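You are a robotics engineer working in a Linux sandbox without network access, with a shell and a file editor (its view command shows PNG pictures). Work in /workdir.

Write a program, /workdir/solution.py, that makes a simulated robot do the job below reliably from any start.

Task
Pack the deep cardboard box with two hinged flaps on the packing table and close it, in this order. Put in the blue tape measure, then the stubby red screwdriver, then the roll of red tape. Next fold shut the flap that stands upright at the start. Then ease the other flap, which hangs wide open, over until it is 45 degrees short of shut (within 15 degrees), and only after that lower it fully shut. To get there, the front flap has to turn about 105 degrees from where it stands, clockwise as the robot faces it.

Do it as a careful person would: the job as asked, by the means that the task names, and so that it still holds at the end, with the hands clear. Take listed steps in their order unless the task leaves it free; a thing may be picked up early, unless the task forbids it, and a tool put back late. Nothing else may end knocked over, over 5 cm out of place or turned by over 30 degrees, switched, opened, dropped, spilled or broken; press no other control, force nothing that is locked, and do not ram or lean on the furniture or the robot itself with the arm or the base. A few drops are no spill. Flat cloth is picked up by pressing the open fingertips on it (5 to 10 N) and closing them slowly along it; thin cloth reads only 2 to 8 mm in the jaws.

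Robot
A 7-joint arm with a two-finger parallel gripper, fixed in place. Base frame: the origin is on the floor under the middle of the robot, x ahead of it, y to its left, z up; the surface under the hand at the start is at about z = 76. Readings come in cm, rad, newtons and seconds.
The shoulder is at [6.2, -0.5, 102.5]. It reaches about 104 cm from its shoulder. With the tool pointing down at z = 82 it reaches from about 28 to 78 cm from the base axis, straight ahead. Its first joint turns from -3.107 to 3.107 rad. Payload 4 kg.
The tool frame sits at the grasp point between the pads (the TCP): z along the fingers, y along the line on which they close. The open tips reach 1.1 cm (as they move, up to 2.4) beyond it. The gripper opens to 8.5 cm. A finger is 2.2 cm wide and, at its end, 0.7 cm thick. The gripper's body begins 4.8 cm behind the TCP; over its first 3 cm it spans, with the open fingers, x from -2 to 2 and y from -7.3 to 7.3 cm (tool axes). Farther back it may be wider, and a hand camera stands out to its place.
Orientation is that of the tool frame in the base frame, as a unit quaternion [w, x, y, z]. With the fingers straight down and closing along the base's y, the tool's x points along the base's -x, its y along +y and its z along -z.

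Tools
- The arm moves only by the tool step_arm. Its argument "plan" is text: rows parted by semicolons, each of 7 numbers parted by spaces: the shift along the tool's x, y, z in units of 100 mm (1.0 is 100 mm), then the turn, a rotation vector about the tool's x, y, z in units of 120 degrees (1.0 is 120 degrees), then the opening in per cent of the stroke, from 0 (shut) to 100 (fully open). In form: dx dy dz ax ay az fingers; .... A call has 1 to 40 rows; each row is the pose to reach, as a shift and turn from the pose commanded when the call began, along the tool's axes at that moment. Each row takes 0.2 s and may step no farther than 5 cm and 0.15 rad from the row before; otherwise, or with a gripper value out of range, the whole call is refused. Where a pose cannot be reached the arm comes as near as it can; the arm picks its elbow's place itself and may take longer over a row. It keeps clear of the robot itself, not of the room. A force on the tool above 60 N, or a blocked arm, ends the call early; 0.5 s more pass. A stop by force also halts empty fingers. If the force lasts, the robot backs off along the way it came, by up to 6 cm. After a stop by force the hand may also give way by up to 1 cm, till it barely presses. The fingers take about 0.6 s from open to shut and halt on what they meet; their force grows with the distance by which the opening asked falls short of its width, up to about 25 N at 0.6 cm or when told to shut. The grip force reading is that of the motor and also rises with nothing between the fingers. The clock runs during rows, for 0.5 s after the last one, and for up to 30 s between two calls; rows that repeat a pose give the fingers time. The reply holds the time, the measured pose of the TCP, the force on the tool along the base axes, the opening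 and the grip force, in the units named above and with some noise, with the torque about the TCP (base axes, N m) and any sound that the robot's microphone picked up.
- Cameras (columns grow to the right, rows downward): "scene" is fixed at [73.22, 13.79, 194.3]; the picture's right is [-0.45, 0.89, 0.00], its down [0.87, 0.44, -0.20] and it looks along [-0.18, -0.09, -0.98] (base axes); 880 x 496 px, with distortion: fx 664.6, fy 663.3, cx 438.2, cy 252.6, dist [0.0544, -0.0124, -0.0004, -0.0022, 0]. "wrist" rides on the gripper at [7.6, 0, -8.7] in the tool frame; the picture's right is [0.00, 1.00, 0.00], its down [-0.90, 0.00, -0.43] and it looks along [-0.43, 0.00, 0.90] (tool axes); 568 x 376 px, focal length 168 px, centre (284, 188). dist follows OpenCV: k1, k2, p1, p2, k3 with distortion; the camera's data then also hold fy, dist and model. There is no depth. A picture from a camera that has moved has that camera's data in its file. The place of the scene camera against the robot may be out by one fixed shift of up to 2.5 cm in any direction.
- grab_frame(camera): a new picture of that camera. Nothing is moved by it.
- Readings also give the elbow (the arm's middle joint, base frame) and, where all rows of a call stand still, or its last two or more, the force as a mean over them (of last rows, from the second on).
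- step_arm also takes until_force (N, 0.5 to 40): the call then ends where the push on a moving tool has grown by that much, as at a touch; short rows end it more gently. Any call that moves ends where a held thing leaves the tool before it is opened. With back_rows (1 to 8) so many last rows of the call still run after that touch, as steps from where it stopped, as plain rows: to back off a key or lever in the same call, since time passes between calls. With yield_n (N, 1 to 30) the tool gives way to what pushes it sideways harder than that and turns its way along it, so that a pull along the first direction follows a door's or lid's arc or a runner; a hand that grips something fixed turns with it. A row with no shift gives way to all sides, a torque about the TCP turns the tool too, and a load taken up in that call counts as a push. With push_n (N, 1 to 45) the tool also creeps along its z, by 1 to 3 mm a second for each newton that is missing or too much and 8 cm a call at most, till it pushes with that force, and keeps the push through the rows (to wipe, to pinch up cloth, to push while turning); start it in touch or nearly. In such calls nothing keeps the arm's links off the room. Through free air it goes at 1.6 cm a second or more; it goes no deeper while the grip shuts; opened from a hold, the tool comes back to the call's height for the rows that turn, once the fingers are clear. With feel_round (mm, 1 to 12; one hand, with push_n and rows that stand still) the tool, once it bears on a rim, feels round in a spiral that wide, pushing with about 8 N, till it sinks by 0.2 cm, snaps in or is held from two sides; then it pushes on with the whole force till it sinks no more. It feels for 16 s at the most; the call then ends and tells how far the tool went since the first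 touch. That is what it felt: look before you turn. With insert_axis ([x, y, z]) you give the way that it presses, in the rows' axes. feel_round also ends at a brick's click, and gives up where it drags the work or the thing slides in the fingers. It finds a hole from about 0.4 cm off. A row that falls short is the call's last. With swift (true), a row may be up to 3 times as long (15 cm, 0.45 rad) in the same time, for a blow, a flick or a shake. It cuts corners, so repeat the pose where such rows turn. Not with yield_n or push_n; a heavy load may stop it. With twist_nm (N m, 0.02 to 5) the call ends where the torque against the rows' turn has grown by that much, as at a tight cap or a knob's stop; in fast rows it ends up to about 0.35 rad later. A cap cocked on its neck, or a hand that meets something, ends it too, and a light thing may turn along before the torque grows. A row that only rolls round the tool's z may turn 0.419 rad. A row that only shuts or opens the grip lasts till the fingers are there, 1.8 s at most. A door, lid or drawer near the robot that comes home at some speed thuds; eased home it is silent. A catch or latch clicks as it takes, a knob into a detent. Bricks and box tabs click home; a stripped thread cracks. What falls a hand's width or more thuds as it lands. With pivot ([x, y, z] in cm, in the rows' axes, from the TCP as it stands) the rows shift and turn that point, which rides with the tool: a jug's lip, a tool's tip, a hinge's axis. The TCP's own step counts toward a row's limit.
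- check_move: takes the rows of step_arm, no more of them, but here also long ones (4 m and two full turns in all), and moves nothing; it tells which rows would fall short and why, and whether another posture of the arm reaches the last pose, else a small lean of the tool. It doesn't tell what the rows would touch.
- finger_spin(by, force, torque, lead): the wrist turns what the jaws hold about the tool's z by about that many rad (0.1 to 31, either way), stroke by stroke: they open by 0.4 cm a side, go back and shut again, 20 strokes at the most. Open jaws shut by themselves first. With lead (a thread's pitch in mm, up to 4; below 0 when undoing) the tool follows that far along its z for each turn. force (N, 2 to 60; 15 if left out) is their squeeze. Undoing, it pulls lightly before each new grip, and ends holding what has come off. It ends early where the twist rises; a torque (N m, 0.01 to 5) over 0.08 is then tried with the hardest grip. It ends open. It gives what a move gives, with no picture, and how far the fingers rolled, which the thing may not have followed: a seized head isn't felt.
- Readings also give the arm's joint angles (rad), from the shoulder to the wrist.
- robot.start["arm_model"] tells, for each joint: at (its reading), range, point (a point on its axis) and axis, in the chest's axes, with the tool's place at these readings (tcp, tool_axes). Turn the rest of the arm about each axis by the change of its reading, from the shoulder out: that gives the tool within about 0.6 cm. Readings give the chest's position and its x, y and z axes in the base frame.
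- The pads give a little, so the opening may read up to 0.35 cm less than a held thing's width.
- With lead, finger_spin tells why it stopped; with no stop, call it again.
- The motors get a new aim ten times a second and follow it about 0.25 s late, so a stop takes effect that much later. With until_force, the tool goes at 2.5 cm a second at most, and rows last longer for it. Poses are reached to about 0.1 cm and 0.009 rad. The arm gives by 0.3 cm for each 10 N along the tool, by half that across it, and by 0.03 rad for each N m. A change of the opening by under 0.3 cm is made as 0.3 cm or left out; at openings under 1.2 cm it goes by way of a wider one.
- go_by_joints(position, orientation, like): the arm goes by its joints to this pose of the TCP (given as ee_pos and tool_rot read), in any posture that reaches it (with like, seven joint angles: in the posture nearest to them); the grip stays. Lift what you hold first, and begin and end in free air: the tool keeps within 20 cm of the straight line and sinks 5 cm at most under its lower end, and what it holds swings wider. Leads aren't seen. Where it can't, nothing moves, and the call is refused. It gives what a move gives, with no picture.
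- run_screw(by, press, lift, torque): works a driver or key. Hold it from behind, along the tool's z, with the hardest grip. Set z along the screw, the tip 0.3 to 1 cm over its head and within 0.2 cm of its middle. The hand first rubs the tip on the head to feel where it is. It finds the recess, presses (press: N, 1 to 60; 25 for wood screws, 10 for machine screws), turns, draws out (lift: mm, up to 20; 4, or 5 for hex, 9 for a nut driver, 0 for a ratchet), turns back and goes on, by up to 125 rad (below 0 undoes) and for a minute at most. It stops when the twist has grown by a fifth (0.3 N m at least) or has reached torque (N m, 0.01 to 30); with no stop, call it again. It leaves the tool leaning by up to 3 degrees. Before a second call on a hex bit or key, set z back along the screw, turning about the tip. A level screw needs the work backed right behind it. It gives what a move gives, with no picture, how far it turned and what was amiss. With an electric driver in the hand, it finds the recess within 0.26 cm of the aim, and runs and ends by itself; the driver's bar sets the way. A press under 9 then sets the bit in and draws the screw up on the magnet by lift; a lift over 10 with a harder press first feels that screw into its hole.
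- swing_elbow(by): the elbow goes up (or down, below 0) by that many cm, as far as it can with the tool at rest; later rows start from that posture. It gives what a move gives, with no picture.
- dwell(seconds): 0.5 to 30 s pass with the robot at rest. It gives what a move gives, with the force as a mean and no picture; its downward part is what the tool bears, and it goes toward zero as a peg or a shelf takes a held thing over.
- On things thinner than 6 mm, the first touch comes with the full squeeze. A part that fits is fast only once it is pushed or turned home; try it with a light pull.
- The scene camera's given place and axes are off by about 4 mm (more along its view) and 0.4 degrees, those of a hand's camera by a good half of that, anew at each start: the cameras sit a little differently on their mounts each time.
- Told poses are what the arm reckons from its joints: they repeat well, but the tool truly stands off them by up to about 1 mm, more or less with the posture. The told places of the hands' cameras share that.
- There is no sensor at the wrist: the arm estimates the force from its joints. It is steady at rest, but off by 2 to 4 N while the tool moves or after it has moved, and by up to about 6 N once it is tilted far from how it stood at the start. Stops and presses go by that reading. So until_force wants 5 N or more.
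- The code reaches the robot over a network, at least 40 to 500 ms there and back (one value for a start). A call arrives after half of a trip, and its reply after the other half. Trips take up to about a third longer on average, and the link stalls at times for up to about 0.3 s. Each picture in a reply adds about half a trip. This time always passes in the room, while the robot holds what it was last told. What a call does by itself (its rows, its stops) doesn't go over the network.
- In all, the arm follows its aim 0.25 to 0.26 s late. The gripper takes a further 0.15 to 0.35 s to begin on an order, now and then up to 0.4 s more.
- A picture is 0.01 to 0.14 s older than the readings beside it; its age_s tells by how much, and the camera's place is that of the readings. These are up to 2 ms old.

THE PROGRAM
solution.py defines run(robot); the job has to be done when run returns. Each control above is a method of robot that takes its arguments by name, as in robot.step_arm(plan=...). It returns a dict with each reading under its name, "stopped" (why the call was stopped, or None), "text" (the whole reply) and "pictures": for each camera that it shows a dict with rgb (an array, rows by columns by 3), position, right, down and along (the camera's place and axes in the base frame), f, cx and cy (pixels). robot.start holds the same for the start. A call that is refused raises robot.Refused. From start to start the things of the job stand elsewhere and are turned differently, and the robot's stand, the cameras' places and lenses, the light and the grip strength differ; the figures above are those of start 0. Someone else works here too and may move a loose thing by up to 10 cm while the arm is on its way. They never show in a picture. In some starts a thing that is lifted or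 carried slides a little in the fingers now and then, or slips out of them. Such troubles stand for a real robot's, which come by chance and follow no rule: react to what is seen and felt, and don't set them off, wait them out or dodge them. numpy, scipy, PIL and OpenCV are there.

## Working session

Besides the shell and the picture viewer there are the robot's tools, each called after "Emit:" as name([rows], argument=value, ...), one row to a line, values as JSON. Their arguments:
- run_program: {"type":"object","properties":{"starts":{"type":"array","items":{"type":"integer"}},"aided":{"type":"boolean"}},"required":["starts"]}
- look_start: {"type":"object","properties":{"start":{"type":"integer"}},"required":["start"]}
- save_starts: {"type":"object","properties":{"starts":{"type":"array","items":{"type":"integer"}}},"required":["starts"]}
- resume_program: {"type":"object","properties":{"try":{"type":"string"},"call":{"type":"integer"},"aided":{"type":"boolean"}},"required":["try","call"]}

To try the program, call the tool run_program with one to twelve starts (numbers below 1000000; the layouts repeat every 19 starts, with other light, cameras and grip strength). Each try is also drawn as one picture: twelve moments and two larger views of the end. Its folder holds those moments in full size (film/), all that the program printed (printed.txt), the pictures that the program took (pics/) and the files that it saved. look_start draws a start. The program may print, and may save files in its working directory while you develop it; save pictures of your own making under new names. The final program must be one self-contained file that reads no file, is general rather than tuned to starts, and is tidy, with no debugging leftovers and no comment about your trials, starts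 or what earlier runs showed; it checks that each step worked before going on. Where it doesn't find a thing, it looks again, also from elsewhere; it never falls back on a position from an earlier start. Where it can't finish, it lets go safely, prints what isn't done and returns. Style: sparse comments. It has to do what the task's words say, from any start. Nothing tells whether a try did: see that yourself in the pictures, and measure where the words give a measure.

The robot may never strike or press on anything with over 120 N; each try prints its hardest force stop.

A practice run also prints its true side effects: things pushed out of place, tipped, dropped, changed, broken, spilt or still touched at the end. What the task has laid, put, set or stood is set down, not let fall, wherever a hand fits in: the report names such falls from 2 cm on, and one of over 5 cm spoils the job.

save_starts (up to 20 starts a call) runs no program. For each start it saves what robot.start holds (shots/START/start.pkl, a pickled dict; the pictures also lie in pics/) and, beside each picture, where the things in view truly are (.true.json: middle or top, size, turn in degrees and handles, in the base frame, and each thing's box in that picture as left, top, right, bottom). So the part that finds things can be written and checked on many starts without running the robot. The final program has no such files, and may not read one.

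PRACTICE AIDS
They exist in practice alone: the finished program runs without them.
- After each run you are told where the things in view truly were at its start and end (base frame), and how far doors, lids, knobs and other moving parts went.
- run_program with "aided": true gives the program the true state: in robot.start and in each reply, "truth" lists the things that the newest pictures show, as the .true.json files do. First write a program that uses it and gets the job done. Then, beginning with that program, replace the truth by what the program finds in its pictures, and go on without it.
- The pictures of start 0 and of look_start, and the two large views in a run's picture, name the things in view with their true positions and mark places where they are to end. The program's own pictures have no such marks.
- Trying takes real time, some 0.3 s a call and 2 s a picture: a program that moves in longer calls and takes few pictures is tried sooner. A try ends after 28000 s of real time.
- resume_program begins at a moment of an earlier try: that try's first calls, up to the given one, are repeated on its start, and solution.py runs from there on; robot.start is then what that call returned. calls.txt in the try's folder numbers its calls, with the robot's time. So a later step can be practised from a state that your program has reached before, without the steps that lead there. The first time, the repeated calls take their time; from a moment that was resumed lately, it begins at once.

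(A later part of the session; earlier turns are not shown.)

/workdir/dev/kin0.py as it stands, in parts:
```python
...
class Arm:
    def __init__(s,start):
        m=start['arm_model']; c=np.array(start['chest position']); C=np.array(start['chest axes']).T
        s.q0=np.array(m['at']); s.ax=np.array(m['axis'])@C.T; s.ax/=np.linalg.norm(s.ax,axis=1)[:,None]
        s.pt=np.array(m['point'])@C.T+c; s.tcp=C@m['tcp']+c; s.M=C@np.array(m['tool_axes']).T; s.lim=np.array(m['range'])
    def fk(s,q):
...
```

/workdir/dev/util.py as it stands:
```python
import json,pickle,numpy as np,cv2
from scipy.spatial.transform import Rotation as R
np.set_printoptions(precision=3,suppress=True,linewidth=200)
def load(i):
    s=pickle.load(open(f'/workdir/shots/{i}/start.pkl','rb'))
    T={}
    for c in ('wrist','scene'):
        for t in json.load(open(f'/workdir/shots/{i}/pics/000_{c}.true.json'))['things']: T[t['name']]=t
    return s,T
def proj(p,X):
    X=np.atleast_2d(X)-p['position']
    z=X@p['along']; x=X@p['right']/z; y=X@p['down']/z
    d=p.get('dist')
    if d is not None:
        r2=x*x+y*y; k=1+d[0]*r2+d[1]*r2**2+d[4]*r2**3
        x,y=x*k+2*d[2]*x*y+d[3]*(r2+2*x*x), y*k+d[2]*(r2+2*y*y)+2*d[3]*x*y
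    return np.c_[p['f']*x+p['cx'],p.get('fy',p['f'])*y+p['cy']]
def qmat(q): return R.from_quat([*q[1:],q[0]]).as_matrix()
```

```bash
mkdir -p /workdir/dev/src; cd /workdir/dev; cat > src/p0_head.py <<'EOF'
"""Pack three things into a deep two-flap box, then fold its flaps shut. Units: cm, rad, N."""
from collections import namedtuple
from dataclasses import dataclass, field, replace

import cv2
import numpy as np
from scipy.optimize import least_squares
from scipy.sparse.csgraph import dijkstra
from scipy.spatial.transform import Rotation

UP = np.array([0.0, 0.0, 1.0])
TABLE = 76.0
RIM = TABLE + 27.0
BOX_HALF = np.array([20.0, 10.45])
WALL = 0.4
HINGE = 19.8
FLAP_LENGTH = 19.1
BACK, FRONT = -1, 1
FULL_OPEN = 8.5
CAMERA_AT = np.array([7.6, 0.0, -8.7])
CAMERA_ALONG = np.array([-0.43, 0.0, 0.903])


class Trouble(Exception):
    """A step of the job could not be done."""


def unit(v):
    return v / np.maximum(np.linalg.norm(v, axis=-1, keepdims=True), 1e-9)


def skew(v):
    return np.cross(np.eye(3), v[..., None, :])


def heading(angle):
    return np.array([np.cos(angle), np.sin(angle), 0.0])


def level_axes(yaw):
    return np.column_stack([heading(yaw), heading(yaw + np.pi / 2), UP])


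def beyond(value, low, high):
    return value - np.clip(value, low, high)


def columns(*parts):
    return np.stack(np.broadcast_arrays(*parts), -1)


def tool_pose(reply):
    w, x, y, z = reply["tool_rot"]
    return np.array(reply["ee_pos"], float), Rotation.from_quat([x, y, z, w]).as_matrix()


EOF
cat > src/p1_arm.py <<'EOF'
# ---------------------------------------------------------------- the arm and the room

# A block in the room; the parts of the robot named in `spare` are allowed to touch it.
Solid = namedtuple("Solid", "centre axes half spare", defaults=[()])
Posture = namedtuple("Posture", "turns points axes tcp tool")
UPPER_ARM, HAND, FINGER, TIP, LOAD = range(5)
STAND = [Solid(np.array([0.0, 5.0, 37.0]), np.eye(3), np.array([17.0, 19.0, 37.5])),
         Solid(np.array([6.0, 0.0, 91.0]), np.eye(3), np.array([5.0, 6.0, 16.0]), (UPPER_ARM,)),
         Solid(np.array([-6.0, 16.0, 125.0]), np.eye(3), np.array([4.0, 4.0, 55.0]))]


def tip_depth(opening):
    """How far the fingertips reach beyond the TCP."""
    return np.sqrt(5.7 ** 2 - (opening / 2 - 0.5) ** 2) - 3.2


def hand_balls(opening):
    """Balls (x, y, z, radius, part) that cover the gripper, in the tool frame."""
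    balls = [(0, 0, z, 3.8, HAND) for z in (-20, -18, -16, -14, -12.5)]
    balls += [(0, y, -7.0, 2.2, HAND) for y in (-1.8, 1.8)]
    balls += [(-4.2, y, z, 1.5, HAND) for y in (-0.8, 0.8) for z in (-11.2, -9.3)]
    balls += [(6.4, y, -15.0, 1.5, HAND) for y in (-3.4, -1.1, 1.1, 3.4)]
    balls += [(4.4, y, -15.0, 1.5, HAND) for y in (-3.0, 3.0)]
    balls += [(8.2, 0, -10.0, 2.1, HAND), (5.2, 0, -11.0, 1.0, HAND)]
    tip = tip_depth(opening)
    swing = 0.61 - np.arcsin((opening / 2 - 0.5) / 5.7)
    knuckle = np.array([2.8 + 3.15 * np.cos(swing), -8.7 + 3.15 * np.sin(swing)])
    joint = np.array([opening / 2 + 2.3, tip - 5.1])
    for side in (-1, 1):
        for y, z in (knuckle, (knuckle + joint) / 2, joint):
            balls += [(x, side * y, z, 1.05, HAND) for x in (-0.95, 0.95)]
        y = side * (opening / 2 + 0.35)
        balls += [(0, y + side * 0.3, tip - 3.8, 1.3, FINGER)]
        balls += [(x, y, tip - back, 0.6, TIP) for x in (-0.6, 0.6) for back in (0.55, 2.0)]
    return balls


class Arm:
    """Kinematics, a ball model of the links, and planning among solids."""

    def __init__(self, start):
        model = start["arm_model"]
        chest, origin = np.array(start["chest axes"]), np.array(start["chest position"])
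        self.at = np.array(model["at"])
        self.axis = unit(np.array(model["axis"]) @ chest)
        self.point = np.array(model["point"]) @ chest + origin
        self.tcp = np.array(model["tcp"]) @ chest + origin
        self.tool = Rotation.from_matrix((np.array(model["tool_axes"]) @ chest).T).as_matrix()
        self.low, self.high = np.array(model["range"]).T + np.array([[0.07], [-0.07]])
        self.cross = skew(self.axis)
        self.random = np.random.default_rng(0)
        self.set_hand(FULL_OPEN)

    def set_hand(self, opening, load=()):
        """Rebuild the ball model for this opening and these balls of a held thing."""
        p, a = self.point, self.axis
        rows = [(2, p[1] + t * (p[3] - p[1]), 5.4, UPPER_ARM) for t in np.linspace(0.25, 0.9, 6)]
        rows += [(3, p[3] + s * a[3], 4.9, UPPER_ARM) for s in (-2.2, 2.2)]
        rows += [(3, p[3] + t * (p[4] - p[3]), r, HAND) for t, r in
                 ((0.2, 5.6), (0.37, 4.9), (0.54, 4.3), (0.7, 3.9), (0.85, 3.7), (1.0, 3.7))]
        for link, way in ((4, unit(p[4] - p[5])), (5, unit(p[6] - p[5]))):
            rows += [(link, p[5] + 8.0 * way, 3.7, HAND)]
            rows += [(link, p[5] + far * way + side * wide * a[5], 3.7, HAND)
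                     for far, wide in ((5.5, 0.7), (2.8, 1.3)) for side in (-1, 1)]
        rows += [(5, p[5] + s * a[5], 3.7, HAND) for s in (-1.6, 1.6)]
        for *xyz, radius, part in hand_balls(opening) + [(*ball, LOAD) for ball in load]:
            rows.append((6, self.tcp + self.tool @ xyz, radius, part))
        self.link, centres, self.radius, self.part = (np.array(c) for c in zip(*rows))
        self.offsets = [centres[self.link == i] - p[i] for i in range(7)]

    def posture(self, q):
        turn, point = np.eye(3), np.broadcast_to(self.point[0], q.shape[:-1] + (3,))
        ends = np.vstack([self.point[1:], self.tcp])
        turns, points = [], []
        for i, k in enumerate(self.cross):
            angle = (q[..., i] - self.at[i])[..., None, None]
            turn = turn @ (np.eye(3) + np.sin(angle) * k + (1 - np.cos(angle)) * (k @ k))
            turns.append(turn)
            points.append(point)
            point = point + turn @ (ends[i] - self.point[i])
        axes = np.stack([t @ a for t, a in zip(turns, self.axis)], -2)
        return Posture(turns, np.stack(points, -2), axes, point, turn @ self.tool)

    def balls(self, posture):
        return np.concatenate([posture.points[..., i, None, :] + self.offsets[i] @ turn.swapaxes(-1, -2)
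                               for i, turn in enumerate(posture.turns)], -2)

    def gaps(self, balls, solids, with_way=False):
        """Each ball's distance to the nearest solid, and the way in which it grows."""
        gap, way = np.full(balls.shape[:-1], 99.0), np.zeros(balls.shape)
        for solid in solids:
            local = (balls - solid.centre[..., None, :]) @ solid.axes
            excess = np.abs(local) - solid.half
            out = np.maximum(excess, 0)
            most = np.maximum(np.maximum(excess[..., 0], excess[..., 1]), excess[..., 2])
            far = np.sqrt(np.einsum("...i,...i", out, out)) + np.minimum(most, 0) - self.radius
            for part in solid.spare:
                far[..., self.part == part] = 99.0
            nearer = far < gap
            gap = np.where(nearer, far, gap)
            if with_way:
                out = (out + 1e-6 * (excess == most[..., None])) * np.sign(local)
                way = np.where(nearer[..., None], out @ solid.axes.swapaxes(-1, -2), way)
        return (gap, unit(way)) if with_way else gap

    def clearance(self, q, solids):
        return self.gaps(self.balls(self.posture(q)), solids).min(-1)

    @staticmethod
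    def jacobian(posture):
        return np.concatenate([np.cross(posture.axes, posture.tcp[..., None, :] - posture.points), posture.axes], -1)

    def follow(self, q, poses):
        """The joint angles that the arm itself takes along these tool poses: least joint motion."""
        scale, path = np.array([0.01] * 3 + [1.0] * 3), []
        for tcp, tool in poses:
            for _ in range(6):
                now = self.posture(q)
                miss = np.r_[tcp - now.tcp, Rotation.from_matrix(tool @ now.tool.T).as_rotvec()] * scale
                jac = self.jacobian(now) * scale
                q = np.clip(q + jac @ np.linalg.solve(jac.T @ jac + 1e-4 * np.eye(6), miss),
                            self.low - 0.06, self.high + 0.06)
            path.append(q)
        return np.array(path)

    def knot_terms(self, q, now, task, solids, margin):
        """Residuals and their derivatives at each knot: the task, nearness to solids, joint comfort."""
        jac, tiny = self.jacobian(now), 1e-4
        miss = task(now.tcp, now.tool)
        nudged = task(now.tcp + tiny * np.moveaxis(jac[..., :3], -2, 0),
                      now.tool + tiny * skew(np.moveaxis(now.axes, -2, 0)) @ now.tool)
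        terms = [(miss, np.moveaxis(nudged - miss, 0, -1) / tiny)]
        if solids:
            balls = self.balls(now)
            gap, way = self.gaps(balls, solids, with_way=True)
            near = np.maximum(1 - gap / margin, 0)
            slope = (np.cross(balls, way) @ now.axes.swapaxes(-1, -2)
                     - way @ np.cross(now.axes, now.points).swapaxes(-1, -2))
            slope *= np.arange(7) <= self.link[:, None]
            bent = np.minimum(near, 1.5)
            terms.append((3 * bent * (2 * near - bent), -6 / margin * bent[..., None] * slope))
        over = beyond(q, self.low + 0.2, self.high - 0.12)
        ease = np.array([0, 0, 0.2, 0, 0.1, 0, 0.03])
        terms += [(6 * over, 6 * (over != 0)[..., None] * np.eye(7)),
                  (ease * q, np.broadcast_to(np.diag(ease), q.shape + (7,)))]
        return np.concatenate([t[0] for t in terms], -1), np.concatenate([t[1] for t in terms], -2)

    def linearise(self, q, task, solids, margin, natural):
        count, knots = q.shape[:2]
        now = self.posture(q)
        miss, slope = self.knot_terms(q, now, task, solids, margin)
        cost = (miss ** 2).sum((1, 2))
        grad = np.einsum("bnm,bnmj->bnj", miss, slope)
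        hess = np.zeros((count, knots, knots, 7, 7))
        k = np.arange(knots)
        hess[:, k, k] = slope.swapaxes(-1, -2) @ slope
        if knots > 1:
            weight = np.broadcast_to(6.0 * np.eye(7), (count, knots - 1, 7, 7))
            if natural:  # step_arm adds no motion along the null space of the Jacobian
                jac = self.jacobian(self.posture((q[:, 1:] + q[:, :-1]) / 2))
                null = np.linalg.svd(jac)[0][..., -1]
                weight = weight + 2000 * null[..., :, None] * null[..., None, :]
            step = np.diff(q, axis=1)
            pull = (weight @ step[..., None])[..., 0]
            cost += (pull * step).sum((1, 2))
            grad[:, 1:] += pull
            grad[:, :-1] -= pull
            hess[:, k[1:], k[1:]] += weight
            hess[:, k[:-1], k[:-1]] += weight
            hess[:, k[1:], k[:-1]] -= weight
            hess[:, k[:-1], k[1:]] -= weight
        return cost, grad.reshape(count, -1), hess.swapaxes(2, 3).reshape(count, 7 * knots, -1)

    def optimise(self, q, task, solids, margin=3.0, rounds=20, natural=True, pinned=()):
        """Improve a batch of joint paths (paths, knots, 7) by damped least squares."""
        q = q.copy()
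        hold = np.zeros(q.shape[1:])
        hold[list(pinned)] = 1e12
        cost, grad, hess = self.linearise(q, task, solids, margin, natural)
        damping = np.full(len(q), 10.0)
        for _ in range(rounds):
            stiff = hess + damping[:, None, None] * np.eye(hold.size) + np.diag(hold.ravel())
            step = np.linalg.solve(stiff, -grad[..., None]).reshape(q.shape)
            step *= np.minimum(1, 0.5 / (np.abs(step).max((1, 2), keepdims=True) + 1e-9))
            trial = np.clip(q + step, np.minimum(self.low, q), np.maximum(self.high, q))
            new = self.linearise(trial, task, solids, margin, natural)
            better = new[0] < cost
            for old, value in zip((q, cost, grad, hess), (trial, *new)):
                old[better] = value[better]
            damping = np.where(better, damping / 4, damping * 6)
        return q, cost

    def postures_for(self, task, solids, near, keep, margin=3.0, seeds=40):
        """A few unlike postures that meet a task close to the point `near`, best first."""
        q = self.random.normal([0, 0.6, 0, 1.2, 0, 1.0, 0], [0.4, 0.3, 0.4, 0.4, 0.7, 0.6, 0], (seeds, 1, 7))
        q[..., 0] += np.arctan2(near[1], near[0] - self.point[0, 0])
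        q[:, 0, 6] = np.linspace(-2.8, 2.8, seeds)
        q, _ = self.optimise(np.clip(q, self.low, self.high), task, [], rounds=12)
        q, cost = self.optimise(q, task, solids, margin, rounds=25)
        picks = []
        for i in np.argsort(cost):
            if len(picks) < keep and all(np.abs(q[i] - q[j]).max() > 0.5 for j in picks):
                picks.append(i)
        return q[picks]

    def grow(self, q, knots, stage, margin=3.0):
        """Draw single postures out into paths; stage(s) gives the task and solids, s of the way out."""
        q = np.repeat(q, knots, axis=1)
        for share in np.linspace(0, 1, 8)[1:-1]:
            q, _ = self.optimise(q, *stage(share), margin, rounds=5)
        return self.optimise(q, *stage(1.0), margin, rounds=25)

    def route(self, start, goal, solids, margin=3.0):
        """Joint waypoints from start to goal that keep clear of the solids, or None."""
        ends = np.array([start, goal])
        end_gaps = self.clearance(ends, solids)

        def clear(a, b):
            q = np.linspace(a, b, int(np.abs(b - a) @ [40, 40, 25, 25, 14, 14, 5]) + 3)
            away = np.linalg.norm(q[:, None] - ends, axis=-1)
            return np.all(self.clearance(q, solids) >= np.minimum(margin, (end_gaps - 0.3 + 4 * away).min(1)))

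        if clear(start, goal):
            return ends
        for spread in (0.3, 0.5, 0.8):
            share = np.clip(self.random.uniform(-0.4, 1.4, (500, 1)), 0, 1)
            nodes = start + share * (goal - start) + self.random.normal(
                size=(500, 7)) * self.random.uniform(0.2, 1, (500, 1)) * spread
            nodes = np.clip(nodes, self.low + 0.05, self.high - 0.05)
            nodes = np.vstack([ends, nodes[self.clearance(nodes, solids) > margin + 1][:220]])
            tcp = self.posture(nodes).tcp
            length = (np.linalg.norm((nodes[:, None] - nodes) * [1, 1, 0.7, 0.7, 0.5, 0.5, 0.2], axis=-1)
                      + np.linalg.norm(tcp[:, None] - tcp, axis=-1) / 30) ** 1.3 + 0.1
            known = {}
            while len(known) < 400:
                far, parent = dijkstra(length, indices=1, return_predecessors=True)
                if np.isinf(far[0]):
                    break
                chain = [0]
                while chain[-1] != 1:
                    chain.append(parent[chain[-1]])
                for a, b in zip(chain, chain[1:]):
                    if (a, b) not in known:
                        known[a, b] = clear(nodes[a], nodes[b])
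                    if not known[a, b]:
                        length[a, b] = length[b, a] = np.inf
                        break
                else:
                    return nodes[chain]
        return None


@dataclass(frozen=True)
class Box:
    """The box; its long axis points from the back (upright) flap to the front flap."""
    x: float
    y: float
    yaw: float
    back: float = np.radians(90)
    front: float = np.radians(150)

    @property
    def axes(self):
        return level_axes(self.yaw)

    def place(self, local):
        return np.asarray(local, float) @ self.axes.T + [self.x, self.y, 0]

    def local(self, point):
        return (point - np.array([self.x, self.y, 0])) @ self.axes

    def angle(self, end):
        return self.front if end == FRONT else self.back

    def with_angle(self, end, angle):
        return replace(self, **{"front" if end == FRONT else "back": angle})

    def flap_frame(self, end, angle):
        """The hinge's middle, and the axes: out along the flap, along the hinge, off its outer face."""
        cos, sin = np.cos(angle)[..., None], np.sin(angle)[..., None]
        out, side = end * self.axes[:, 0], self.axes[:, 1]
        return self.place([end * HINGE, 0, RIM + 0.1]), columns(sin * UP - cos * out, side, sin * out + cos * UP)

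    def flap(self, end, angle=None, spare=()):
        hinge, axes = self.flap_frame(end, self.angle(end) if angle is None else angle)
        return Solid(hinge + axes[..., 0] * FLAP_LENGTH / 2, axes,
                     np.array([FLAP_LENGTH / 2, BOX_HALF[1], WALL / 2]), spare)

    def block(self, spare=()):
        return Solid(self.place([0, 0, (TABLE + RIM) / 2]), self.axes, np.r_[BOX_HALF, (RIM - TABLE) / 2], spare)

    def walls(self):
        whole, walls = self.block(), []
        for axis in (0, 1):
            half = np.where(np.arange(3) == axis, WALL / 2, whole.half)
            shift = self.axes[:, axis] * (whole.half[axis] - WALL / 2)
            walls += [Solid(whole.centre + s * shift, self.axes, half) for s in (-1, 1)]
        return walls

    def flaps(self):
        return [self.flap(BACK), self.flap(FRONT)]


def table_top(spare=()):
    return Solid(np.array([0.0, 0.0, TABLE - 20]), np.eye(3), np.array([200.0, 200.0, 20.0]), spare)


EOF
cat > lib.py <<'EOF'
import glob
from util import *
for f in sorted(glob.glob('/workdir/dev/src/p*.py')): exec(compile(open(f).read(),f,'exec'))
def true_box(T):
    b=np.array(T['back flap']['pivot']); f=np.array(T['front flap']['pivot']); c=T['open cardboard box']['centre']
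    m=(b+f+np.array(c))/3
    return Box(m[0],m[1],np.arctan2(f[1]-b[1],f[0]-b[0]),np.radians(T['back flap']['now']),np.radians(T['front flap']['now']))
def draw_solid(im,p,s,col,K=1):
    import itertools
    C=np.array(list(itertools.product((-1,1),repeat=3)))
    X=s.centre+(C*s.half)@s.axes.T
    for a in range(8):
        for b in range(a):
            if (C[a]!=C[b]).sum()==1:
                L=np.linspace(X[a],X[b],12); L=L[(L-p['position'])@p['along']>2]
                if len(L)>1: cv2.polylines(im,[np.int32(((proj(p,L)+.5)*K-.5)*16)],False,col,1,cv2.LINE_AA,4)
def draw_arm(im,p,arm,q,K=1):
    B=arm.balls(arm.posture(np.array(q))); uv=(proj(p,B)+.5)*K-.5; z=(B-p['position'])@p['along']
    m=np.zeros(im.shape[:2],np.uint8)
    for c,r,zz in zip(uv,arm.radius,z):
        if zz>3: cv2.circle(m,tuple(np.int32(c*16)),int(r*p['f']/zz*K*16),255,-1,8,4)
    cv2.drawContours(im,cv2.findContours(m,cv2.RETR_LIST,cv2.CHAIN_APPROX_NONE)[0],-1,(0,255,0),1)
EOF
cat > a4.py <<'EOF'
from lib import *
ims=[]
for i in (1,6,5,17,7,13):
    s,T=load(i); p=dict(s['pictures']['scene']); arm=Arm(s); box=true_box(T)
    # camera shift from the true boxes of small things
    tr=json.load(open(f'../shots/{i}/pics/000_scene.true.json'))['things']
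    im=s['pictures']['scene']['rgb'][:,:,::-1].copy()
    draw_arm(im,p,arm,s['joint angles'])
    for so in STAND: draw_solid(im,p,so,(0,255,255))
    for so in box.flaps()+[box.block()]: draw_solid(im,p,so,(255,0,255))
    ims.append(im)
cv2.imwrite('/tmp/a.png',np.vstack([np.hstack(ims[r:r+2]) for r in range(0,6,2)]))
EOF
python3 a4.py
```

```text
(no output)
```

View /tmp/a.png

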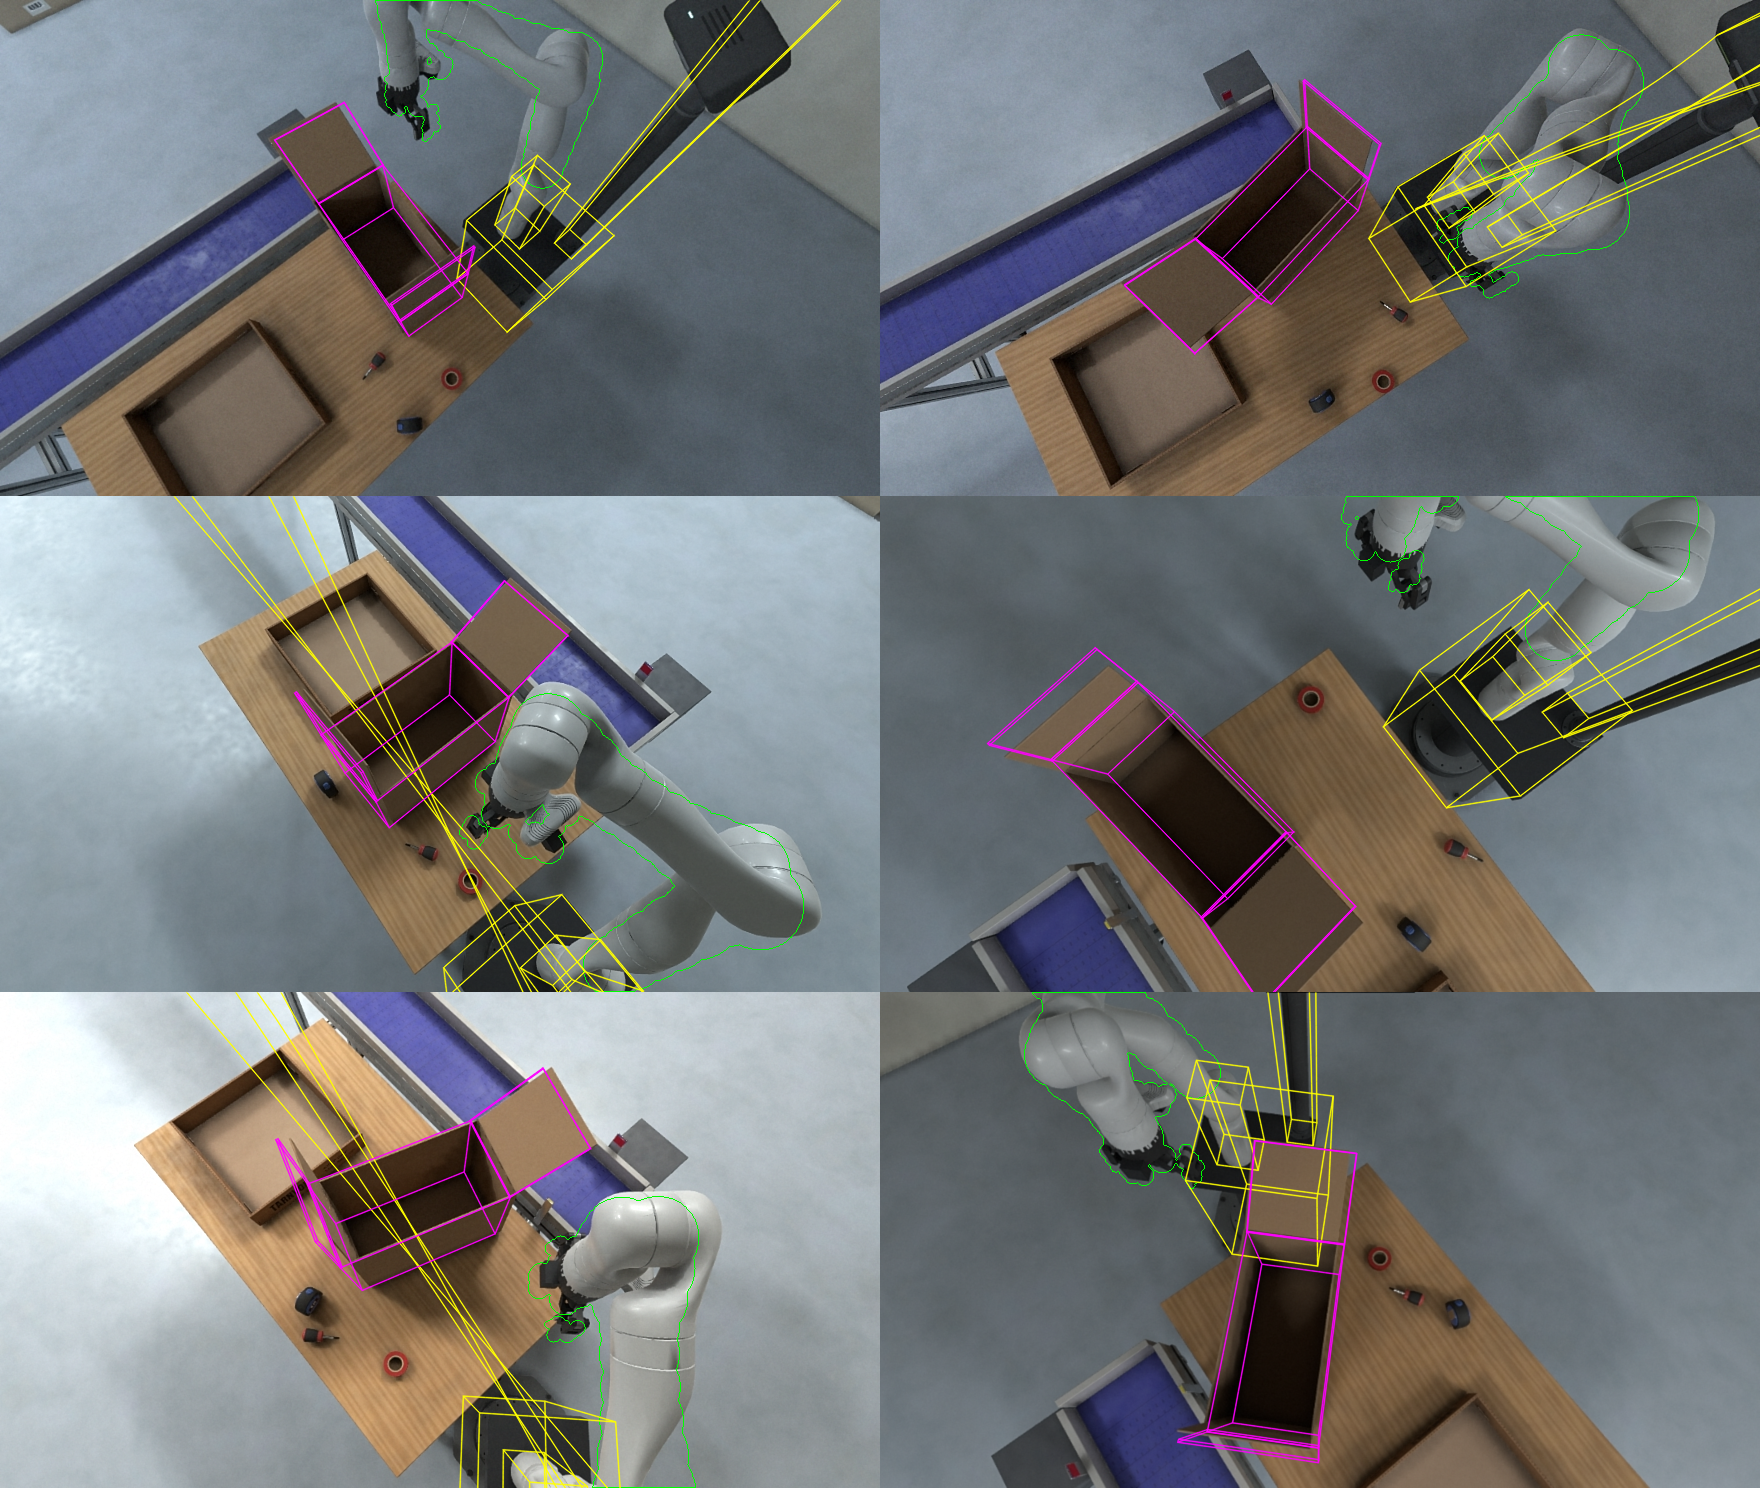

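```bash
cd /workdir/dev; python3 - <<'EOF'
s=open('src/p1_arm.py').read()
s=s.replace("""         Solid(np.array([-6.0, 16.0, 125.0]), np.eye(3), np.array([4.0, 4.0, 55.0]))]""","""         Solid(np.array([-8.0, 18.0, 125.0]), np.eye(3), np.array([4.0, 4.0, 55.0])),
         Solid(np.array([-6.0, 18.0, 170.0]), np.eye(3), np.array([10.0, 10.0, 12.0]))]""")
open('src/p1_arm.py','w').write(s)
EOF
cat > src/p2_plan.py <<'EOF'
# ---------------------------------------------------------------- things and motion plans

def ring_of_balls(radius, size, upright):
    turn = np.arange(8) * np.pi / 4
    a, b = radius * np.cos(turn), radius * np.sin(turn)
    return columns(a, 0, b, size) if upright else columns(a, b, 0, size)


# A thing in one resting pose. Its x is the way along which the jaws lie; they close along its y.
# grip: x of the place to hold; tips: height of the fingertips; leans: tolerable lean about y and x.
Shape = namedtuple("Shape", "name half balls grip width opening tips leans round")
MEASURE = Shape("tape measure", np.array([3.6, 1.6, 3.35]), ring_of_balls(1.75, 1.6, True),
                0.0, 3.2, 6.0, 2.6, (0.45, 0.22), False)
DRIVER = Shape("screwdriver", np.array([4.75, 1.8, 1.65]),
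               np.array([[-3.1, 0, 0, 1.65], [-1.4, 0, 0, 1.65], [1.5, 0, 0, 0.6], [4.3, 0, 0, 0.45]]),
               -2.3, 3.4, 6.2, 0.35, (0.35, 0.12), False)
ROLL = Shape("roll of tape", np.array([3.1, 3.1, 0.95]), ring_of_balls(2.15, 0.95, False),
             0.0, 6.2, 8.5, 0.25, (0.25, 0.04), True)


@dataclass
class Thing:
    shape: Shape
    centre: np.ndarray
    yaw: float

    @property
    def axes(self):
        return level_axes(self.yaw)

    def solid(self, spare=()):
        return Solid(self.centre, self.axes, self.shape.half, spare)

    def load(self, tcp, tool):
        """Its balls in the frame of a tool that holds it."""
        balls = self.shape.balls
        return np.c_[(self.centre + balls[:, :3] @ self.axes.T - tcp) @ tool, balls[:, 3]]


def soft_abs(x):
    return np.sqrt(x * x + 0.001)


def best_path(arm, paths, cost, task, solids, least):
    """The cheapest path that meets its task's first three terms and keeps `least` clear, or None."""
    now = arm.posture(paths)
    exact = np.abs(task(now.tcp, now.tool)[..., :3]).max((1, 2)) < 1.5
    gap = arm.clearance(paths, solids).min(1)
    good = exact & (gap >= least)
    return paths[np.argmin(np.where(good, cost, np.inf))] if good.any() else None


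def plan_grasp(arm, thing, solids, start=None):
    """A path from the grasp back out to free air."""
    shape = thing.shape
    grip = thing.centre + shape.grip * thing.axes[:, 0]
    floor = thing.centre[2] - shape.half[2]
    solids = solids + [table_top((FINGER, TIP))]
    arm.set_hand(shape.opening)

    def stage(share):
        back = share * np.array([0, 2.5, 5, 8, 11]) if share else np.zeros(1)

        def task(tcp, tool):
            x, y, z = np.moveaxis(tool, -1, 0)
            tips = tcp + (tip_depth(shape.width) + back[:, None]) * z
            sunk = 1.1 * soft_abs(x[..., 2]) + (shape.width / 2 + 0.7) * soft_abs(y[..., 2]) - 0.12
            aside = tips - (grip[2] - floor - shape.tips) * z - grip
            askew = 0 if shape.round else y @ thing.axes[:, 0]
            return columns(8 * aside[..., 0], 8 * aside[..., 1], 8 * (tips[..., 2] - sunk - floor - shape.tips),
                           30 * askew, x[..., 2] / shape.leans[0], y[..., 2] / shape.leans[1],
                           10 * np.maximum(z[..., 2] + 0.6, 0))
        return task, solids

    if start is None:
        start = arm.postures_for(*stage(0), grip, keep=5)
    return best_path(arm, *arm.grow(start, 5, stage), *stage(1), 0.3)


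def plan_set_down(arm, box, shape, load, up, solids, slot):
    """A path from the floor of the box out over its rim, for a load whose `up` is given in the tool frame."""
    solids = solids + box.walls() + box.flaps() + [table_top((FINGER, TIP, LOAD))]
    arm.set_hand(shape.width + 1.0, load)
    lowest = np.vstack([load, [(x, y * (shape.width / 2 + 0.7), tip_depth(shape.width), 0)
                               for x in (-1.1, 1.1) for y in (-1, 1)]])
    middle = load[:, :3].mean(0)

    def stage(share):
        rise = share * np.array([0, 2, 4.5, 7, 10, 13, 16, 19, 22, 25, 28, 31]) if share else np.zeros(1)
        first = rise == 0

        def task(tcp, tool):
            heights = tcp[..., 2, None] + tool[..., 2, :] @ lowest[:, :3].T - lowest[:, 3]
            at, lean = box.local(tcp + tool @ middle), tool @ up
            return columns(6 * (heights.min(-1) - TABLE - WALL - 0.5 - rise),
                           4 * beyond(at[..., 0], -15, 15), 4 * beyond(at[..., 1], -6.5, 6.5),
                           first * 0.25 * (at[..., 0] - slot), first * 5 * lean[..., 0], first * 5 * lean[..., 1],
                           10 * np.maximum(tool[..., 2, 2] + 0.6, 0))
        return task, solids

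    start = arm.postures_for(*stage(0), box.place([slot, 0, 0]), keep=5)
    return best_path(arm, *arm.grow(start, 12, stage), *stage(1), 0.3)


def plan_push(arm, box, end, first, last, solids):
    """A path on which the shut fingertips push a flap from one angle to another, with a lead-in and lead-out."""
    count = int(abs(first - last) / 0.17) + 2
    angles = np.r_[first, first, np.linspace(first, last, count), last, last]
    off = np.r_[5, 2.5, np.zeros(count), 2.5, 5]
    middle = (first + last) / 2
    solids = solids + [box.block((FINGER, TIP)), box.flap(-end), table_top()]
    arm.set_hand(0)

    def stage(share):
        angle = middle + share * (angles - middle) if share else np.array([middle])
        hinge, axes = box.flap_frame(end, angle)

        def task(tcp, tool):
            tip = np.einsum("...ni,nij->...nj", tcp + tip_depth(0) * tool[..., 2] - hinge, axes)
            lean = np.einsum("...nij,ni->...nj", tool, axes[..., 2])
            gap = tip[..., 2] - 1.1 * soft_abs(lean[..., 0]) - 0.7 * soft_abs(lean[..., 1]) - WALL / 2
            return columns(8 * (gap - (share * off if share else 0)), 4 * (tip[..., 0] - 15.0),
                           4 * beyond(tip[..., 1], -7.0, 7.0), 15 * np.maximum(lean[..., 2] + 0.3, 0))
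        return task, solids + [box.flap(end, angle, (FINGER, TIP))]

    start = arm.postures_for(*stage(0), box.flap(end, middle).centre, keep=6, margin=4.0)
    return best_path(arm, *arm.grow(start, len(angles), stage, margin=4.0), *stage(1), 0.8)


def plan_view(arm, target, eye, solids):
    """Postures in which the hand's camera looks at `target` from near `eye`."""
    def task(tcp, tool):
        camera = tcp + tool @ CAMERA_AT
        sight = unit(target - camera) - tool @ unit(np.array([-0.1, 0, 1.0]))
        return np.concatenate([12 * sight, 0.4 * (camera - eye)], -1)

    return arm.postures_for(task, solids, eye, keep=3, margin=7.0, seeds=12)[:, 0]


EOF
cat >> lib.py <<'EOF'
def true_things(T):
    out=[]
    for n,sh in (('tape measure',MEASURE),('stubby screwdriver',DRIVER),('insulating tape',ROLL)):
        out.append(Thing(sh,np.r_[T[n]['centre'][:2],TABLE+sh.half[2]],np.radians(T[n]['yaw'])))
    return out
EOF
cat > t_plan.py <<'EOF'
from lib import *
import time,sys
_bp=best_path
last={}
def best_path(arm,paths,cost,task,solids,least):
    r=_bp(arm,paths,cost,task,solids,least)
    last['gap']=arm.clearance(paths,solids).min(1); last['cost']=cost
    if r is not None:
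        now=arm.posture(r); f=arm.follow(r[0],zip(now.tcp,now.tool))
        last['s']='gap %.1f cost %4.0f dev %.2f'%(arm.clearance(r,solids).min(),cost.min(),np.abs(f-r).max())
    else:
        now=arm.posture(paths)
        last['s']='FAIL %s %s %s'%(last['gap'].round(1),cost.round(),np.abs(task(now.tcp,now.tool)[...,:3]).max((1,2)).round(1))
    return r
tilt=lambda arm,q: np.degrees(np.arccos(-arm.posture(q).tool[2,2]))
for i in map(int,sys.argv[1:]):
    s,T=load(i); arm=Arm(s); box=true_box(T); things=true_things(T); packed=[]
    for k,th in enumerate(things):
        t0=time.time()
        g=plan_grasp(arm,th,STAND+[box.block()]+box.flaps()+[o.solid() for o in things[k+1:]])
        a=last['s']
        if g is None: print(i,k,a); continue
        now=arm.posture(g[0]); ld=th.load(now.tcp,now.tool); t1=time.time()
        p=plan_set_down(arm,box,th.shape,ld,now.tool[2],STAND+[o.solid() for o in packed],(-9,9,0)[k])
        if p is None: print(i,k,a,last['s']); continue
        e=arm.posture(p[0]); c=e.tcp+e.tool@((th.centre-now.tcp)@now.tool); ax=e.tool@now.tool.T@th.axes[:,0]
        packed.append(Thing(th.shape,c,np.arctan2(ax[1],ax[0]))); t2=time.time()
        r=arm.route(g[-1],p[-1],STAND+[box.block(),table_top()]+box.flaps()+[o.solid() for o in things[k+1:]])
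        print(i,k,'grasp',a,'tilt %2.0f'%tilt(arm,g[0]),'| put',last['s'],'tilt %2.0f'%tilt(arm,p[0]),'q4 %.2f'%p[:,3].min(),box.local(c).round(0)[:2],'route',None if r is None else len(r),'t %.1f %.1f %.1f'%(t1-t0,t2-t1,time.time()-t2))
    o=[]
    for end,a,b in ((BACK,90,0),(FRONT,150,45),(FRONT,45,0)):
        t0=time.time(); p=plan_push(arm,box,end,np.radians(a),np.radians(b),STAND); box=box.with_angle(end,np.radians(b))
        o.append(last['s']+' t%.1f'%(time.time()-t0))
    print(i,'flaps',' | '.join(o))
EOF
export OMP_NUM_THREADS=1 OPENBLAS_NUM_THREADS=1; (python3 t_plan.py 0 1 2 3 4 5 6 7 8 9 > /tmp/o1 2>&1 &  python3 t_plan.py 10 11 12 13 14 15 16 17 18 > /tmp/o2 2>&1; wait); cat /tmp/o1 /tmp/o2
```

```text
Traceback (most recent call last):
  File "/workdir/dev/t_plan.py", line 21, in <module>
    a=last['s']
      ~~~~^^^^^
KeyError: 's'
Traceback (most recent call last):
  File "/workdir/dev/t_plan.py", line 21, in <module>
    a=last['s']
      ~~~~^^^^^
KeyError: 's'
```

```bash
cd /workdir/dev; sed -i 's/^tilt=lambda/import lib; lib.best_path=best_path\ntilt=lambda/' t_plan.py
export OMP_NUM_THREADS=1 OPENBLAS_NUM_THREADS=1; (python3 t_plan.py 0 1 2 3 4 5 6 7 8 9 > /tmp/o1 2>&1 &  python3 t_plan.py 10 11 12 13 14 15 16 17 18 > /tmp/o2 2>&1; wait); cat /tmp/o1 /tmp/o2
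```

```text
0 0 grasp gap 5.2 cost    0 dev 0.00 tilt  2 | put gap 2.7 cost    0 dev 0.00 tilt  1 q4 0.30 [-9.  2.] route 5 t 0.2 0.3 0.0
0 1 grasp gap 4.7 cost    1 dev 0.01 tilt  2 | put gap 2.8 cost    0 dev 0.00 tilt  2 q4 0.73 [ 9. -0.] route 5 t 0.2 0.3 0.0
0 2 grasp gap 5.1 cost    0 dev 0.00 tilt  1 | put gap 2.8 cost    0 dev 0.00 tilt  1 q4 0.53 [0. 1.] route 4 t 0.2 0.3 0.0
0 flaps gap 2.1 cost    2 dev 0.00 t0.3 | gap 2.8 cost    1 dev 0.00 t0.3 | gap 3.1 cost    0 dev 0.00 t0.2
1 0 grasp gap 2.6 cost    0 dev 0.00 tilt  1 | put gap 2.7 cost    0 dev 0.00 tilt  1 q4 1.85 [-9. -2.] route 6 t 0.2 0.3 0.0
1 1 grasp gap 2.5 cost    1 dev 0.00 tilt  2 | put gap 2.8 cost    0 dev 0.00 tilt  2 q4 1.69 [9. 0.] route 7 t 0.2 0.3 0.1
1 2 grasp gap 4.0 cost    0 dev 0.00 tilt  1 | put gap 1.9 cost    2 dev 0.00 tilt  7 q4 1.61 [-1. -2.] route 7 t 0.2 0.3 1.7
1 flaps gap 2.4 cost    1 dev 0.01 t0.3 | gap 3.0 cost    1 dev 0.00 t0.3 | gap 3.1 cost    0 dev 0.00 t0.2
2 0 grasp gap 2.3 cost    2 dev 0.00 tilt  7 | put gap 2.8 cost    0 dev 0.00 tilt  7 q4 0.32 [-9.  3.] route 6 t 0.2 0.3 0.2
2 1 grasp gap 4.8 cost    0 dev 0.00 tilt  2 | put gap 2.8 cost    0 dev 0.00 tilt  2 q4 0.74 [9. 0.] route 5 t 0.2 0.3 0.3
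2 2 grasp gap 3.0 cost    0 dev 0.00 tilt  1 | put gap 2.8 cost    0 dev 0.00 tilt  1 q4 0.61 [0. 2.] route 6 t 0.2 0.4 0.1
2 flaps gap 2.3 cost    2 dev 0.00 t0.3 | gap 2.7 cost    1 dev 0.00 t0.4 | gap 3.1 cost    0 dev 0.00 t0.2
3 0 grasp gap 3.5 cost    0 dev 0.00 tilt  2 | put gap 2.7 cost    0 dev 0.00 tilt  2 q4 0.41 [-9. -2.] route 6 t 0.2 0.3 0.1
3 1 grasp gap 3.4 cost    0 dev 0.00 tilt  3 | put gap 2.8 cost    0 dev 0.00 tilt  3 q4 0.99 [ 9. -0.] route 5 t 0.2 0.3 0.1
3 2 grasp gap 4.0 cost    0 dev 0.00 tilt  1 | put gap 2.7 cost    0 dev 0.00 tilt  1 q4 0.82 [-0. -1.] route 5 t 0.2 0.4 0.2
3 flaps gap 1.7 cost    5 dev 0.00 t0.3 | gap 3.1 cost    1 dev 0.00 t0.4 | gap 3.2 cost    0 dev 0.00 t0.3
4 0 grasp gap 7.0 cost    0 dev 0.00 tilt  2 | put gap 2.5 cost    0 dev 0.00 tilt  7 q4 0.30 [-8. -2.] route 4 t 0.2 0.3 0.0
4 1 grasp gap 3.4 cost    0 dev 0.00 tilt  0 | put gap 2.9 cost    0 dev 0.00 tilt  0 q4 0.85 [9. 0.] route 4 t 0.2 0.3 0.2
4 2 grasp gap 5.1 cost    0 dev 0.00 tilt  1 | put gap 2.2 cost    0 dev 0.00 tilt  3 q4 0.40 [ 1. -1.] route 4 t 0.2 0.4 0.1
4 flaps gap 1.1 cost   89 dev 0.00 t0.3 | gap 3.1 cost    1 dev 0.00 t0.3 | gap 3.2 cost    0 dev 0.00 t0.3
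5 0 grasp gap 2.2 cost    2 dev 0.00 tilt 13 | put gap 2.7 cost    0 dev 0.00 tilt 12 q4 1.21 [-9.  1.] route 4 t 0.2 0.3 1.9
5 1 grasp gap 3.6 cost    0 dev 0.00 tilt  2 | put gap 2.8 cost    0 dev 0.00 tilt  2 q4 0.78 [9. 0.] route 5 t 0.2 0.3 0.3
5 2 grasp gap 5.1 cost    0 dev 0.00 tilt  2 | put gap 1.9 cost    2 dev 0.00 tilt  9 q4 0.61 [-1. -2.] route 5 t 0.2 0.4 0.0
5 flaps gap 2.6 cost    1 dev 0.00 t0.3 | gap 2.8 cost    1 dev 0.00 t0.4 | gap 3.1 cost    0 dev 0.00 t0.3
6 0 grasp gap 7.1 cost    0 dev 0.00 tilt  0 | put gap 2.5 cost    0 dev 0.00 tilt  1 q4 1.55 [-9.  2.] route 6 t 0.2 0.3 0.0
6 1 grasp gap 4.8 cost    0 dev 0.00 tilt  1 | put gap 2.8 cost    0 dev 0.00 tilt  1 q4 1.22 [9. 3.] route 6 t 0.2 0.3 0.0
6 2 grasp gap 5.1 cost    0 dev 0.00 tilt  1 | put gap 2.1 cost    1 dev 0.00 tilt  3 q4 1.38 [-0. -1.] route 6 t 0.2 0.4 0.0
6 flaps gap 2.4 cost    1 dev 0.00 t0.4 | gap 1.4 cost   24 dev 0.01 t0.4 | gap 2.3 cost    1 dev 0.00 t0.3
7 0 grasp gap 4.5 cost    0 dev 0.00 tilt  1 | put gap 2.8 cost    0 dev 0.00 tilt  1 q4 0.59 [-9. -2.] route 6 t 0.2 0.3 1.8
7 1 grasp gap 4.9 cost    0 dev 0.00 tilt  1 | put gap 2.8 cost    0 dev 0.00 tilt  1 q4 0.62 [ 9. -4.] route 5 t 0.2 0.3 1.9
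7 2 grasp gap 5.1 cost    0 dev 0.00 tilt  1 | put gap 1.9 cost    1 dev 0.00 tilt  1 q4 0.61 [-1. -1.] route 4 t 0.2 0.3 0.1
7 flaps gap 2.3 cost    2 dev 0.00 t0.3 | gap 2.8 cost    2 dev 0.00 t0.4 | gap 3.1 cost    0 dev 0.00 t0.3
8 0 grasp gap 7.0 cost    0 dev 0.00 tilt  2 | put gap 1.9 cost    2 dev 0.00 tilt 12 q4 0.26 [-9. -0.] route 4 t 0.2 0.3 0.1
8 1 grasp gap 4.8 cost    0 dev 0.00 tilt  1 | put gap 1.9 cost    2 dev 0.00 tilt 14 q4 0.23 [ 8. -1.] route 5 t 0.2 0.3 0.0
8 2 grasp gap 5.1 cost    0 dev 0.00 tilt  1 | put gap 1.0 cost   15 dev 0.00 tilt 11 q4 0.17 [-2.  2.] route 5 t 0.2 0.4 0.0
8 flaps gap 2.3 cost    2 dev 0.00 t0.4 | gap 2.8 cost    2 dev 0.00 t0.4 | gap 2.8 cost    0 dev 0.00 t0.3
9 0 grasp gap 4.4 cost    0 dev 0.00 tilt  2 | put gap 2.5 cost    0 dev 0.00 tilt  3 q4 0.30 [-9.  2.] route 5 t 0.2 0.3 0.0
9 1 grasp gap 4.9 cost    0 dev 0.00 tilt  1 | put gap 2.4 cost    0 dev 0.00 tilt  6 q4 0.29 [8. 3.] route 5 t 0.2 0.3 0.1
9 2 grasp gap 5.1 cost    0 dev 0.00 tilt  1 | put gap 2.1 cost    1 dev 0.00 tilt  8 q4 0.29 [-1. -1.] route 4 t 0.2 0.4 0.0
9 flaps gap 2.4 cost    1 dev 0.00 t0.3 | gap 2.4 cost    3 dev 0.00 t0.3 | gap 2.8 cost    0 dev 0.00 t0.2
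10 0 grasp gap 2.7 cost    0 dev 0.00 tilt  1 | put gap 2.8 cost    0 dev 0.00 tilt  1 q4 1.61 [-9.  2.] route 6 t 0.2 0.3 0.3
10 1 grasp gap 4.9 cost    0 dev 0.00 tilt  1 | put gap 2.8 cost    0 dev 0.00 tilt  1 q4 1.47 [9. 3.] route 4 t 0.2 0.3 1.1
10 2 grasp gap 5.1 cost    0 dev 0.00 tilt  2 | put gap 2.2 cost    1 dev 0.00 tilt  3 q4 1.53 [-0. -1.] route 7 t 0.2 0.3 0.0
10 flaps gap 2.5 cost    1 dev 0.00 t0.3 | gap 2.9 cost    2 dev 0.00 t0.3 | gap 3.1 cost    0 dev 0.00 t0.2
11 0 grasp gap 4.8 cost    0 dev 0.00 tilt  1 | put gap 1.6 cost    4 dev 0.00 tilt 16 q4 0.21 [-7. -2.] route 6 t 0.2 0.3 0.0
11 1 grasp gap 4.8 cost    0 dev 0.00 tilt  2 | put gap 1.6 cost    4 dev 0.00 tilt 16 q4 0.20 [ 8. -2.] route 5 t 0.2 0.3 0.0
11 2 grasp gap 5.1 cost    0 dev 0.00 tilt  1 | put gap 1.0 cost   24 dev 0.00 tilt 10 q4 0.13 [-1.  0.] route 5 t 0.2 0.3 0.0
11 flaps gap 2.4 cost    2 dev 0.00 t0.3 | gap 2.6 cost    2 dev 0.00 t0.3 | gap 2.8 cost    0 dev 0.00 t0.2
12 0 grasp gap 7.1 cost    0 dev 0.00 tilt  2 | put gap 2.8 cost    0 dev 0.00 tilt  2 q4 0.48 [-9.  2.] route 6 t 0.2 0.3 0.0
12 1 grasp gap 4.8 cost    0 dev 0.00 tilt  1 | put gap 2.7 cost    0 dev 0.00 tilt  1 q4 0.56 [9. 0.] route 4 t 0.2 0.3 0.2
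12 2 grasp gap 3.0 cost    0 dev 0.00 tilt  1 | put gap 2.6 cost    0 dev 0.00 tilt  1 q4 0.51 [ 0. -0.] route 5 t 0.2 0.4 0.1
12 flaps gap 2.6 cost    1 dev 0.00 t0.3 | gap 2.7 cost    2 dev 0.00 t0.4 | gap 2.8 cost    0 dev 0.00 t0.3
13 0 grasp gap 2.5 cost    2 dev 0.00 tilt 14 | put gap 2.8 cost    0 dev 0.00 tilt 14 q4 1.19 [-9. -1.] route 5 t 0.2 0.3 0.0
13 1 grasp gap 2.4 cost    0 dev 0.00 tilt  3 | put gap 2.9 cost    0 dev 0.00 tilt  3 q4 1.40 [9. 2.] route 5 t 0.2 0.3 0.0
13 2 grasp gap 3.5 cost    0 dev 0.00 tilt  1 | put gap 1.7 cost    2 dev 0.00 tilt  7 q4 1.21 [-0. -2.] route 5 t 0.2 0.4 0.0
13 flaps FAIL [ 0.3  0.1 -0.1 -0.4  0.4 -0.2] [242. 241. 291. 296. 256. 306.] [1.6 1.3 1.8 1.8 1.6 2.1] t0.3 | gap 1.1 cost   11 dev 0.02 t0.4 | gap 3.3 cost    0 dev 0.00 t0.3
14 0 grasp gap 6.7 cost    1 dev 0.00 tilt  9 | put gap 2.5 cost    0 dev 0.00 tilt 10 q4 1.09 [-9. -1.] route 5 t 0.2 0.3 0.1
14 1 grasp gap 4.9 cost    0 dev 0.00 tilt  1 | put gap 2.6 cost    0 dev 0.00 tilt  1 q4 1.36 [ 9. -4.] route 5 t 0.2 0.3 0.0
14 2 grasp gap 5.1 cost    0 dev 0.00 tilt  1 | put gap 2.4 cost    0 dev 0.00 tilt  2 q4 1.14 [-1.  0.] route 5 t 0.2 0.4 0.0
14 flaps FAIL [-0.1  0.1 -0.2 -0.2  0.   0.3] [333. 294. 318. 359. 332. 330.] [1.7 1.3 1.7 2.2 1.5 1.5] t0.3 | gap 2.1 cost    5 dev 0.01 t0.4 | gap 3.5 cost    0 dev 0.00 t0.3
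15 0 grasp gap 7.1 cost    0 dev 0.00 tilt  2 | put gap 2.8 cost    0 dev 0.00 tilt  2 q4 0.36 [-9.  2.] route 5 t 0.2 0.3 0.0
15 1 grasp gap 3.3 cost    0 dev 0.00 tilt  2 | put gap 2.4 cost    0 dev 0.00 tilt  5 q4 0.30 [8. 3.] route 6 t 0.2 0.3 0.1
15 2 grasp gap 5.1 cost    0 dev 0.00 tilt  1 | put gap 1.9 cost    1 dev 0.00 tilt  5 q4 0.30 [-1. -1.] route 4 t 0.2 0.3 1.8
15 flaps gap 2.5 cost    1 dev 0.00 t0.3 | gap 2.1 cost    7 dev 0.00 t0.4 | gap 2.6 cost    0 dev 0.00 t0.3
16 0 grasp gap 5.6 cost    0 dev 0.00 tilt  3 | put gap 2.8 cost    0 dev 0.00 tilt  3 q4 0.80 [-9.  2.] route 5 t 0.2 0.3 0.5
16 1 grasp gap 4.8 cost    0 dev 0.00 tilt  3 | put gap 2.8 cost    0 dev 0.00 tilt  3 q4 0.37 [9. 4.] route 6 t 0.2 0.4 0.0
16 2 grasp gap 5.1 cost    0 dev 0.00 tilt  1 | put gap 2.2 cost    0 dev 0.00 tilt  3 q4 0.65 [-0. -1.] route 5 t 0.2 0.4 1.7
16 flaps gap 2.8 cost    1 dev 0.00 t0.4 | gap 1.9 cost   10 dev 0.00 t0.4 | gap 2.5 cost    0 dev 0.00 t0.3
17 0 grasp gap 7.0 cost    0 dev 0.00 tilt  1 | put gap 2.4 cost    1 dev 0.00 tilt  8 q4 0.29 [-8.  1.] route 6 t 0.2 0.4 0.7
17 1 grasp gap 4.8 cost    0 dev 0.00 tilt  1 | put gap 2.8 cost    0 dev 0.00 tilt  1 q4 0.52 [ 9. -0.] route 5 t 0.2 0.3 0.1
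17 2 grasp gap 5.1 cost    0 dev 0.00 tilt  1 | put gap 2.4 cost    0 dev 0.00 tilt  2 q4 0.30 [1. 1.] route 5 t 0.2 0.4 0.0
17 flaps gap 1.6 cost    6 dev 0.00 t0.4 | gap 3.1 cost    1 dev 0.00 t0.4 | gap 3.0 cost    0 dev 0.00 t0.2
18 0 grasp gap 7.0 cost    0 dev 0.00 tilt  1 | put gap 2.8 cost    0 dev 0.00 tilt  1 q4 0.76 [-9.  2.] route 5 t 0.2 0.3 0.0
18 1 grasp gap 4.8 cost    0 dev 0.00 tilt  1 | put gap 2.8 cost    0 dev 0.00 tilt  1 q4 0.51 [9. 3.] route 4 t 0.2 0.3 0.2
18 2 grasp gap 5.1 cost    0 dev 0.00 tilt  1 | put gap 2.2 cost    0 dev 0.00 tilt  3 q4 0.68 [-0. -1.] route 5 t 0.2 0.4 0.1
18 flaps gap 2.5 cost    1 dev 0.00 t0.4 | gap 2.4 cost    3 dev 0.00 t0.4 | gap 2.8 cost    0 dev 0.00 t0.3
```

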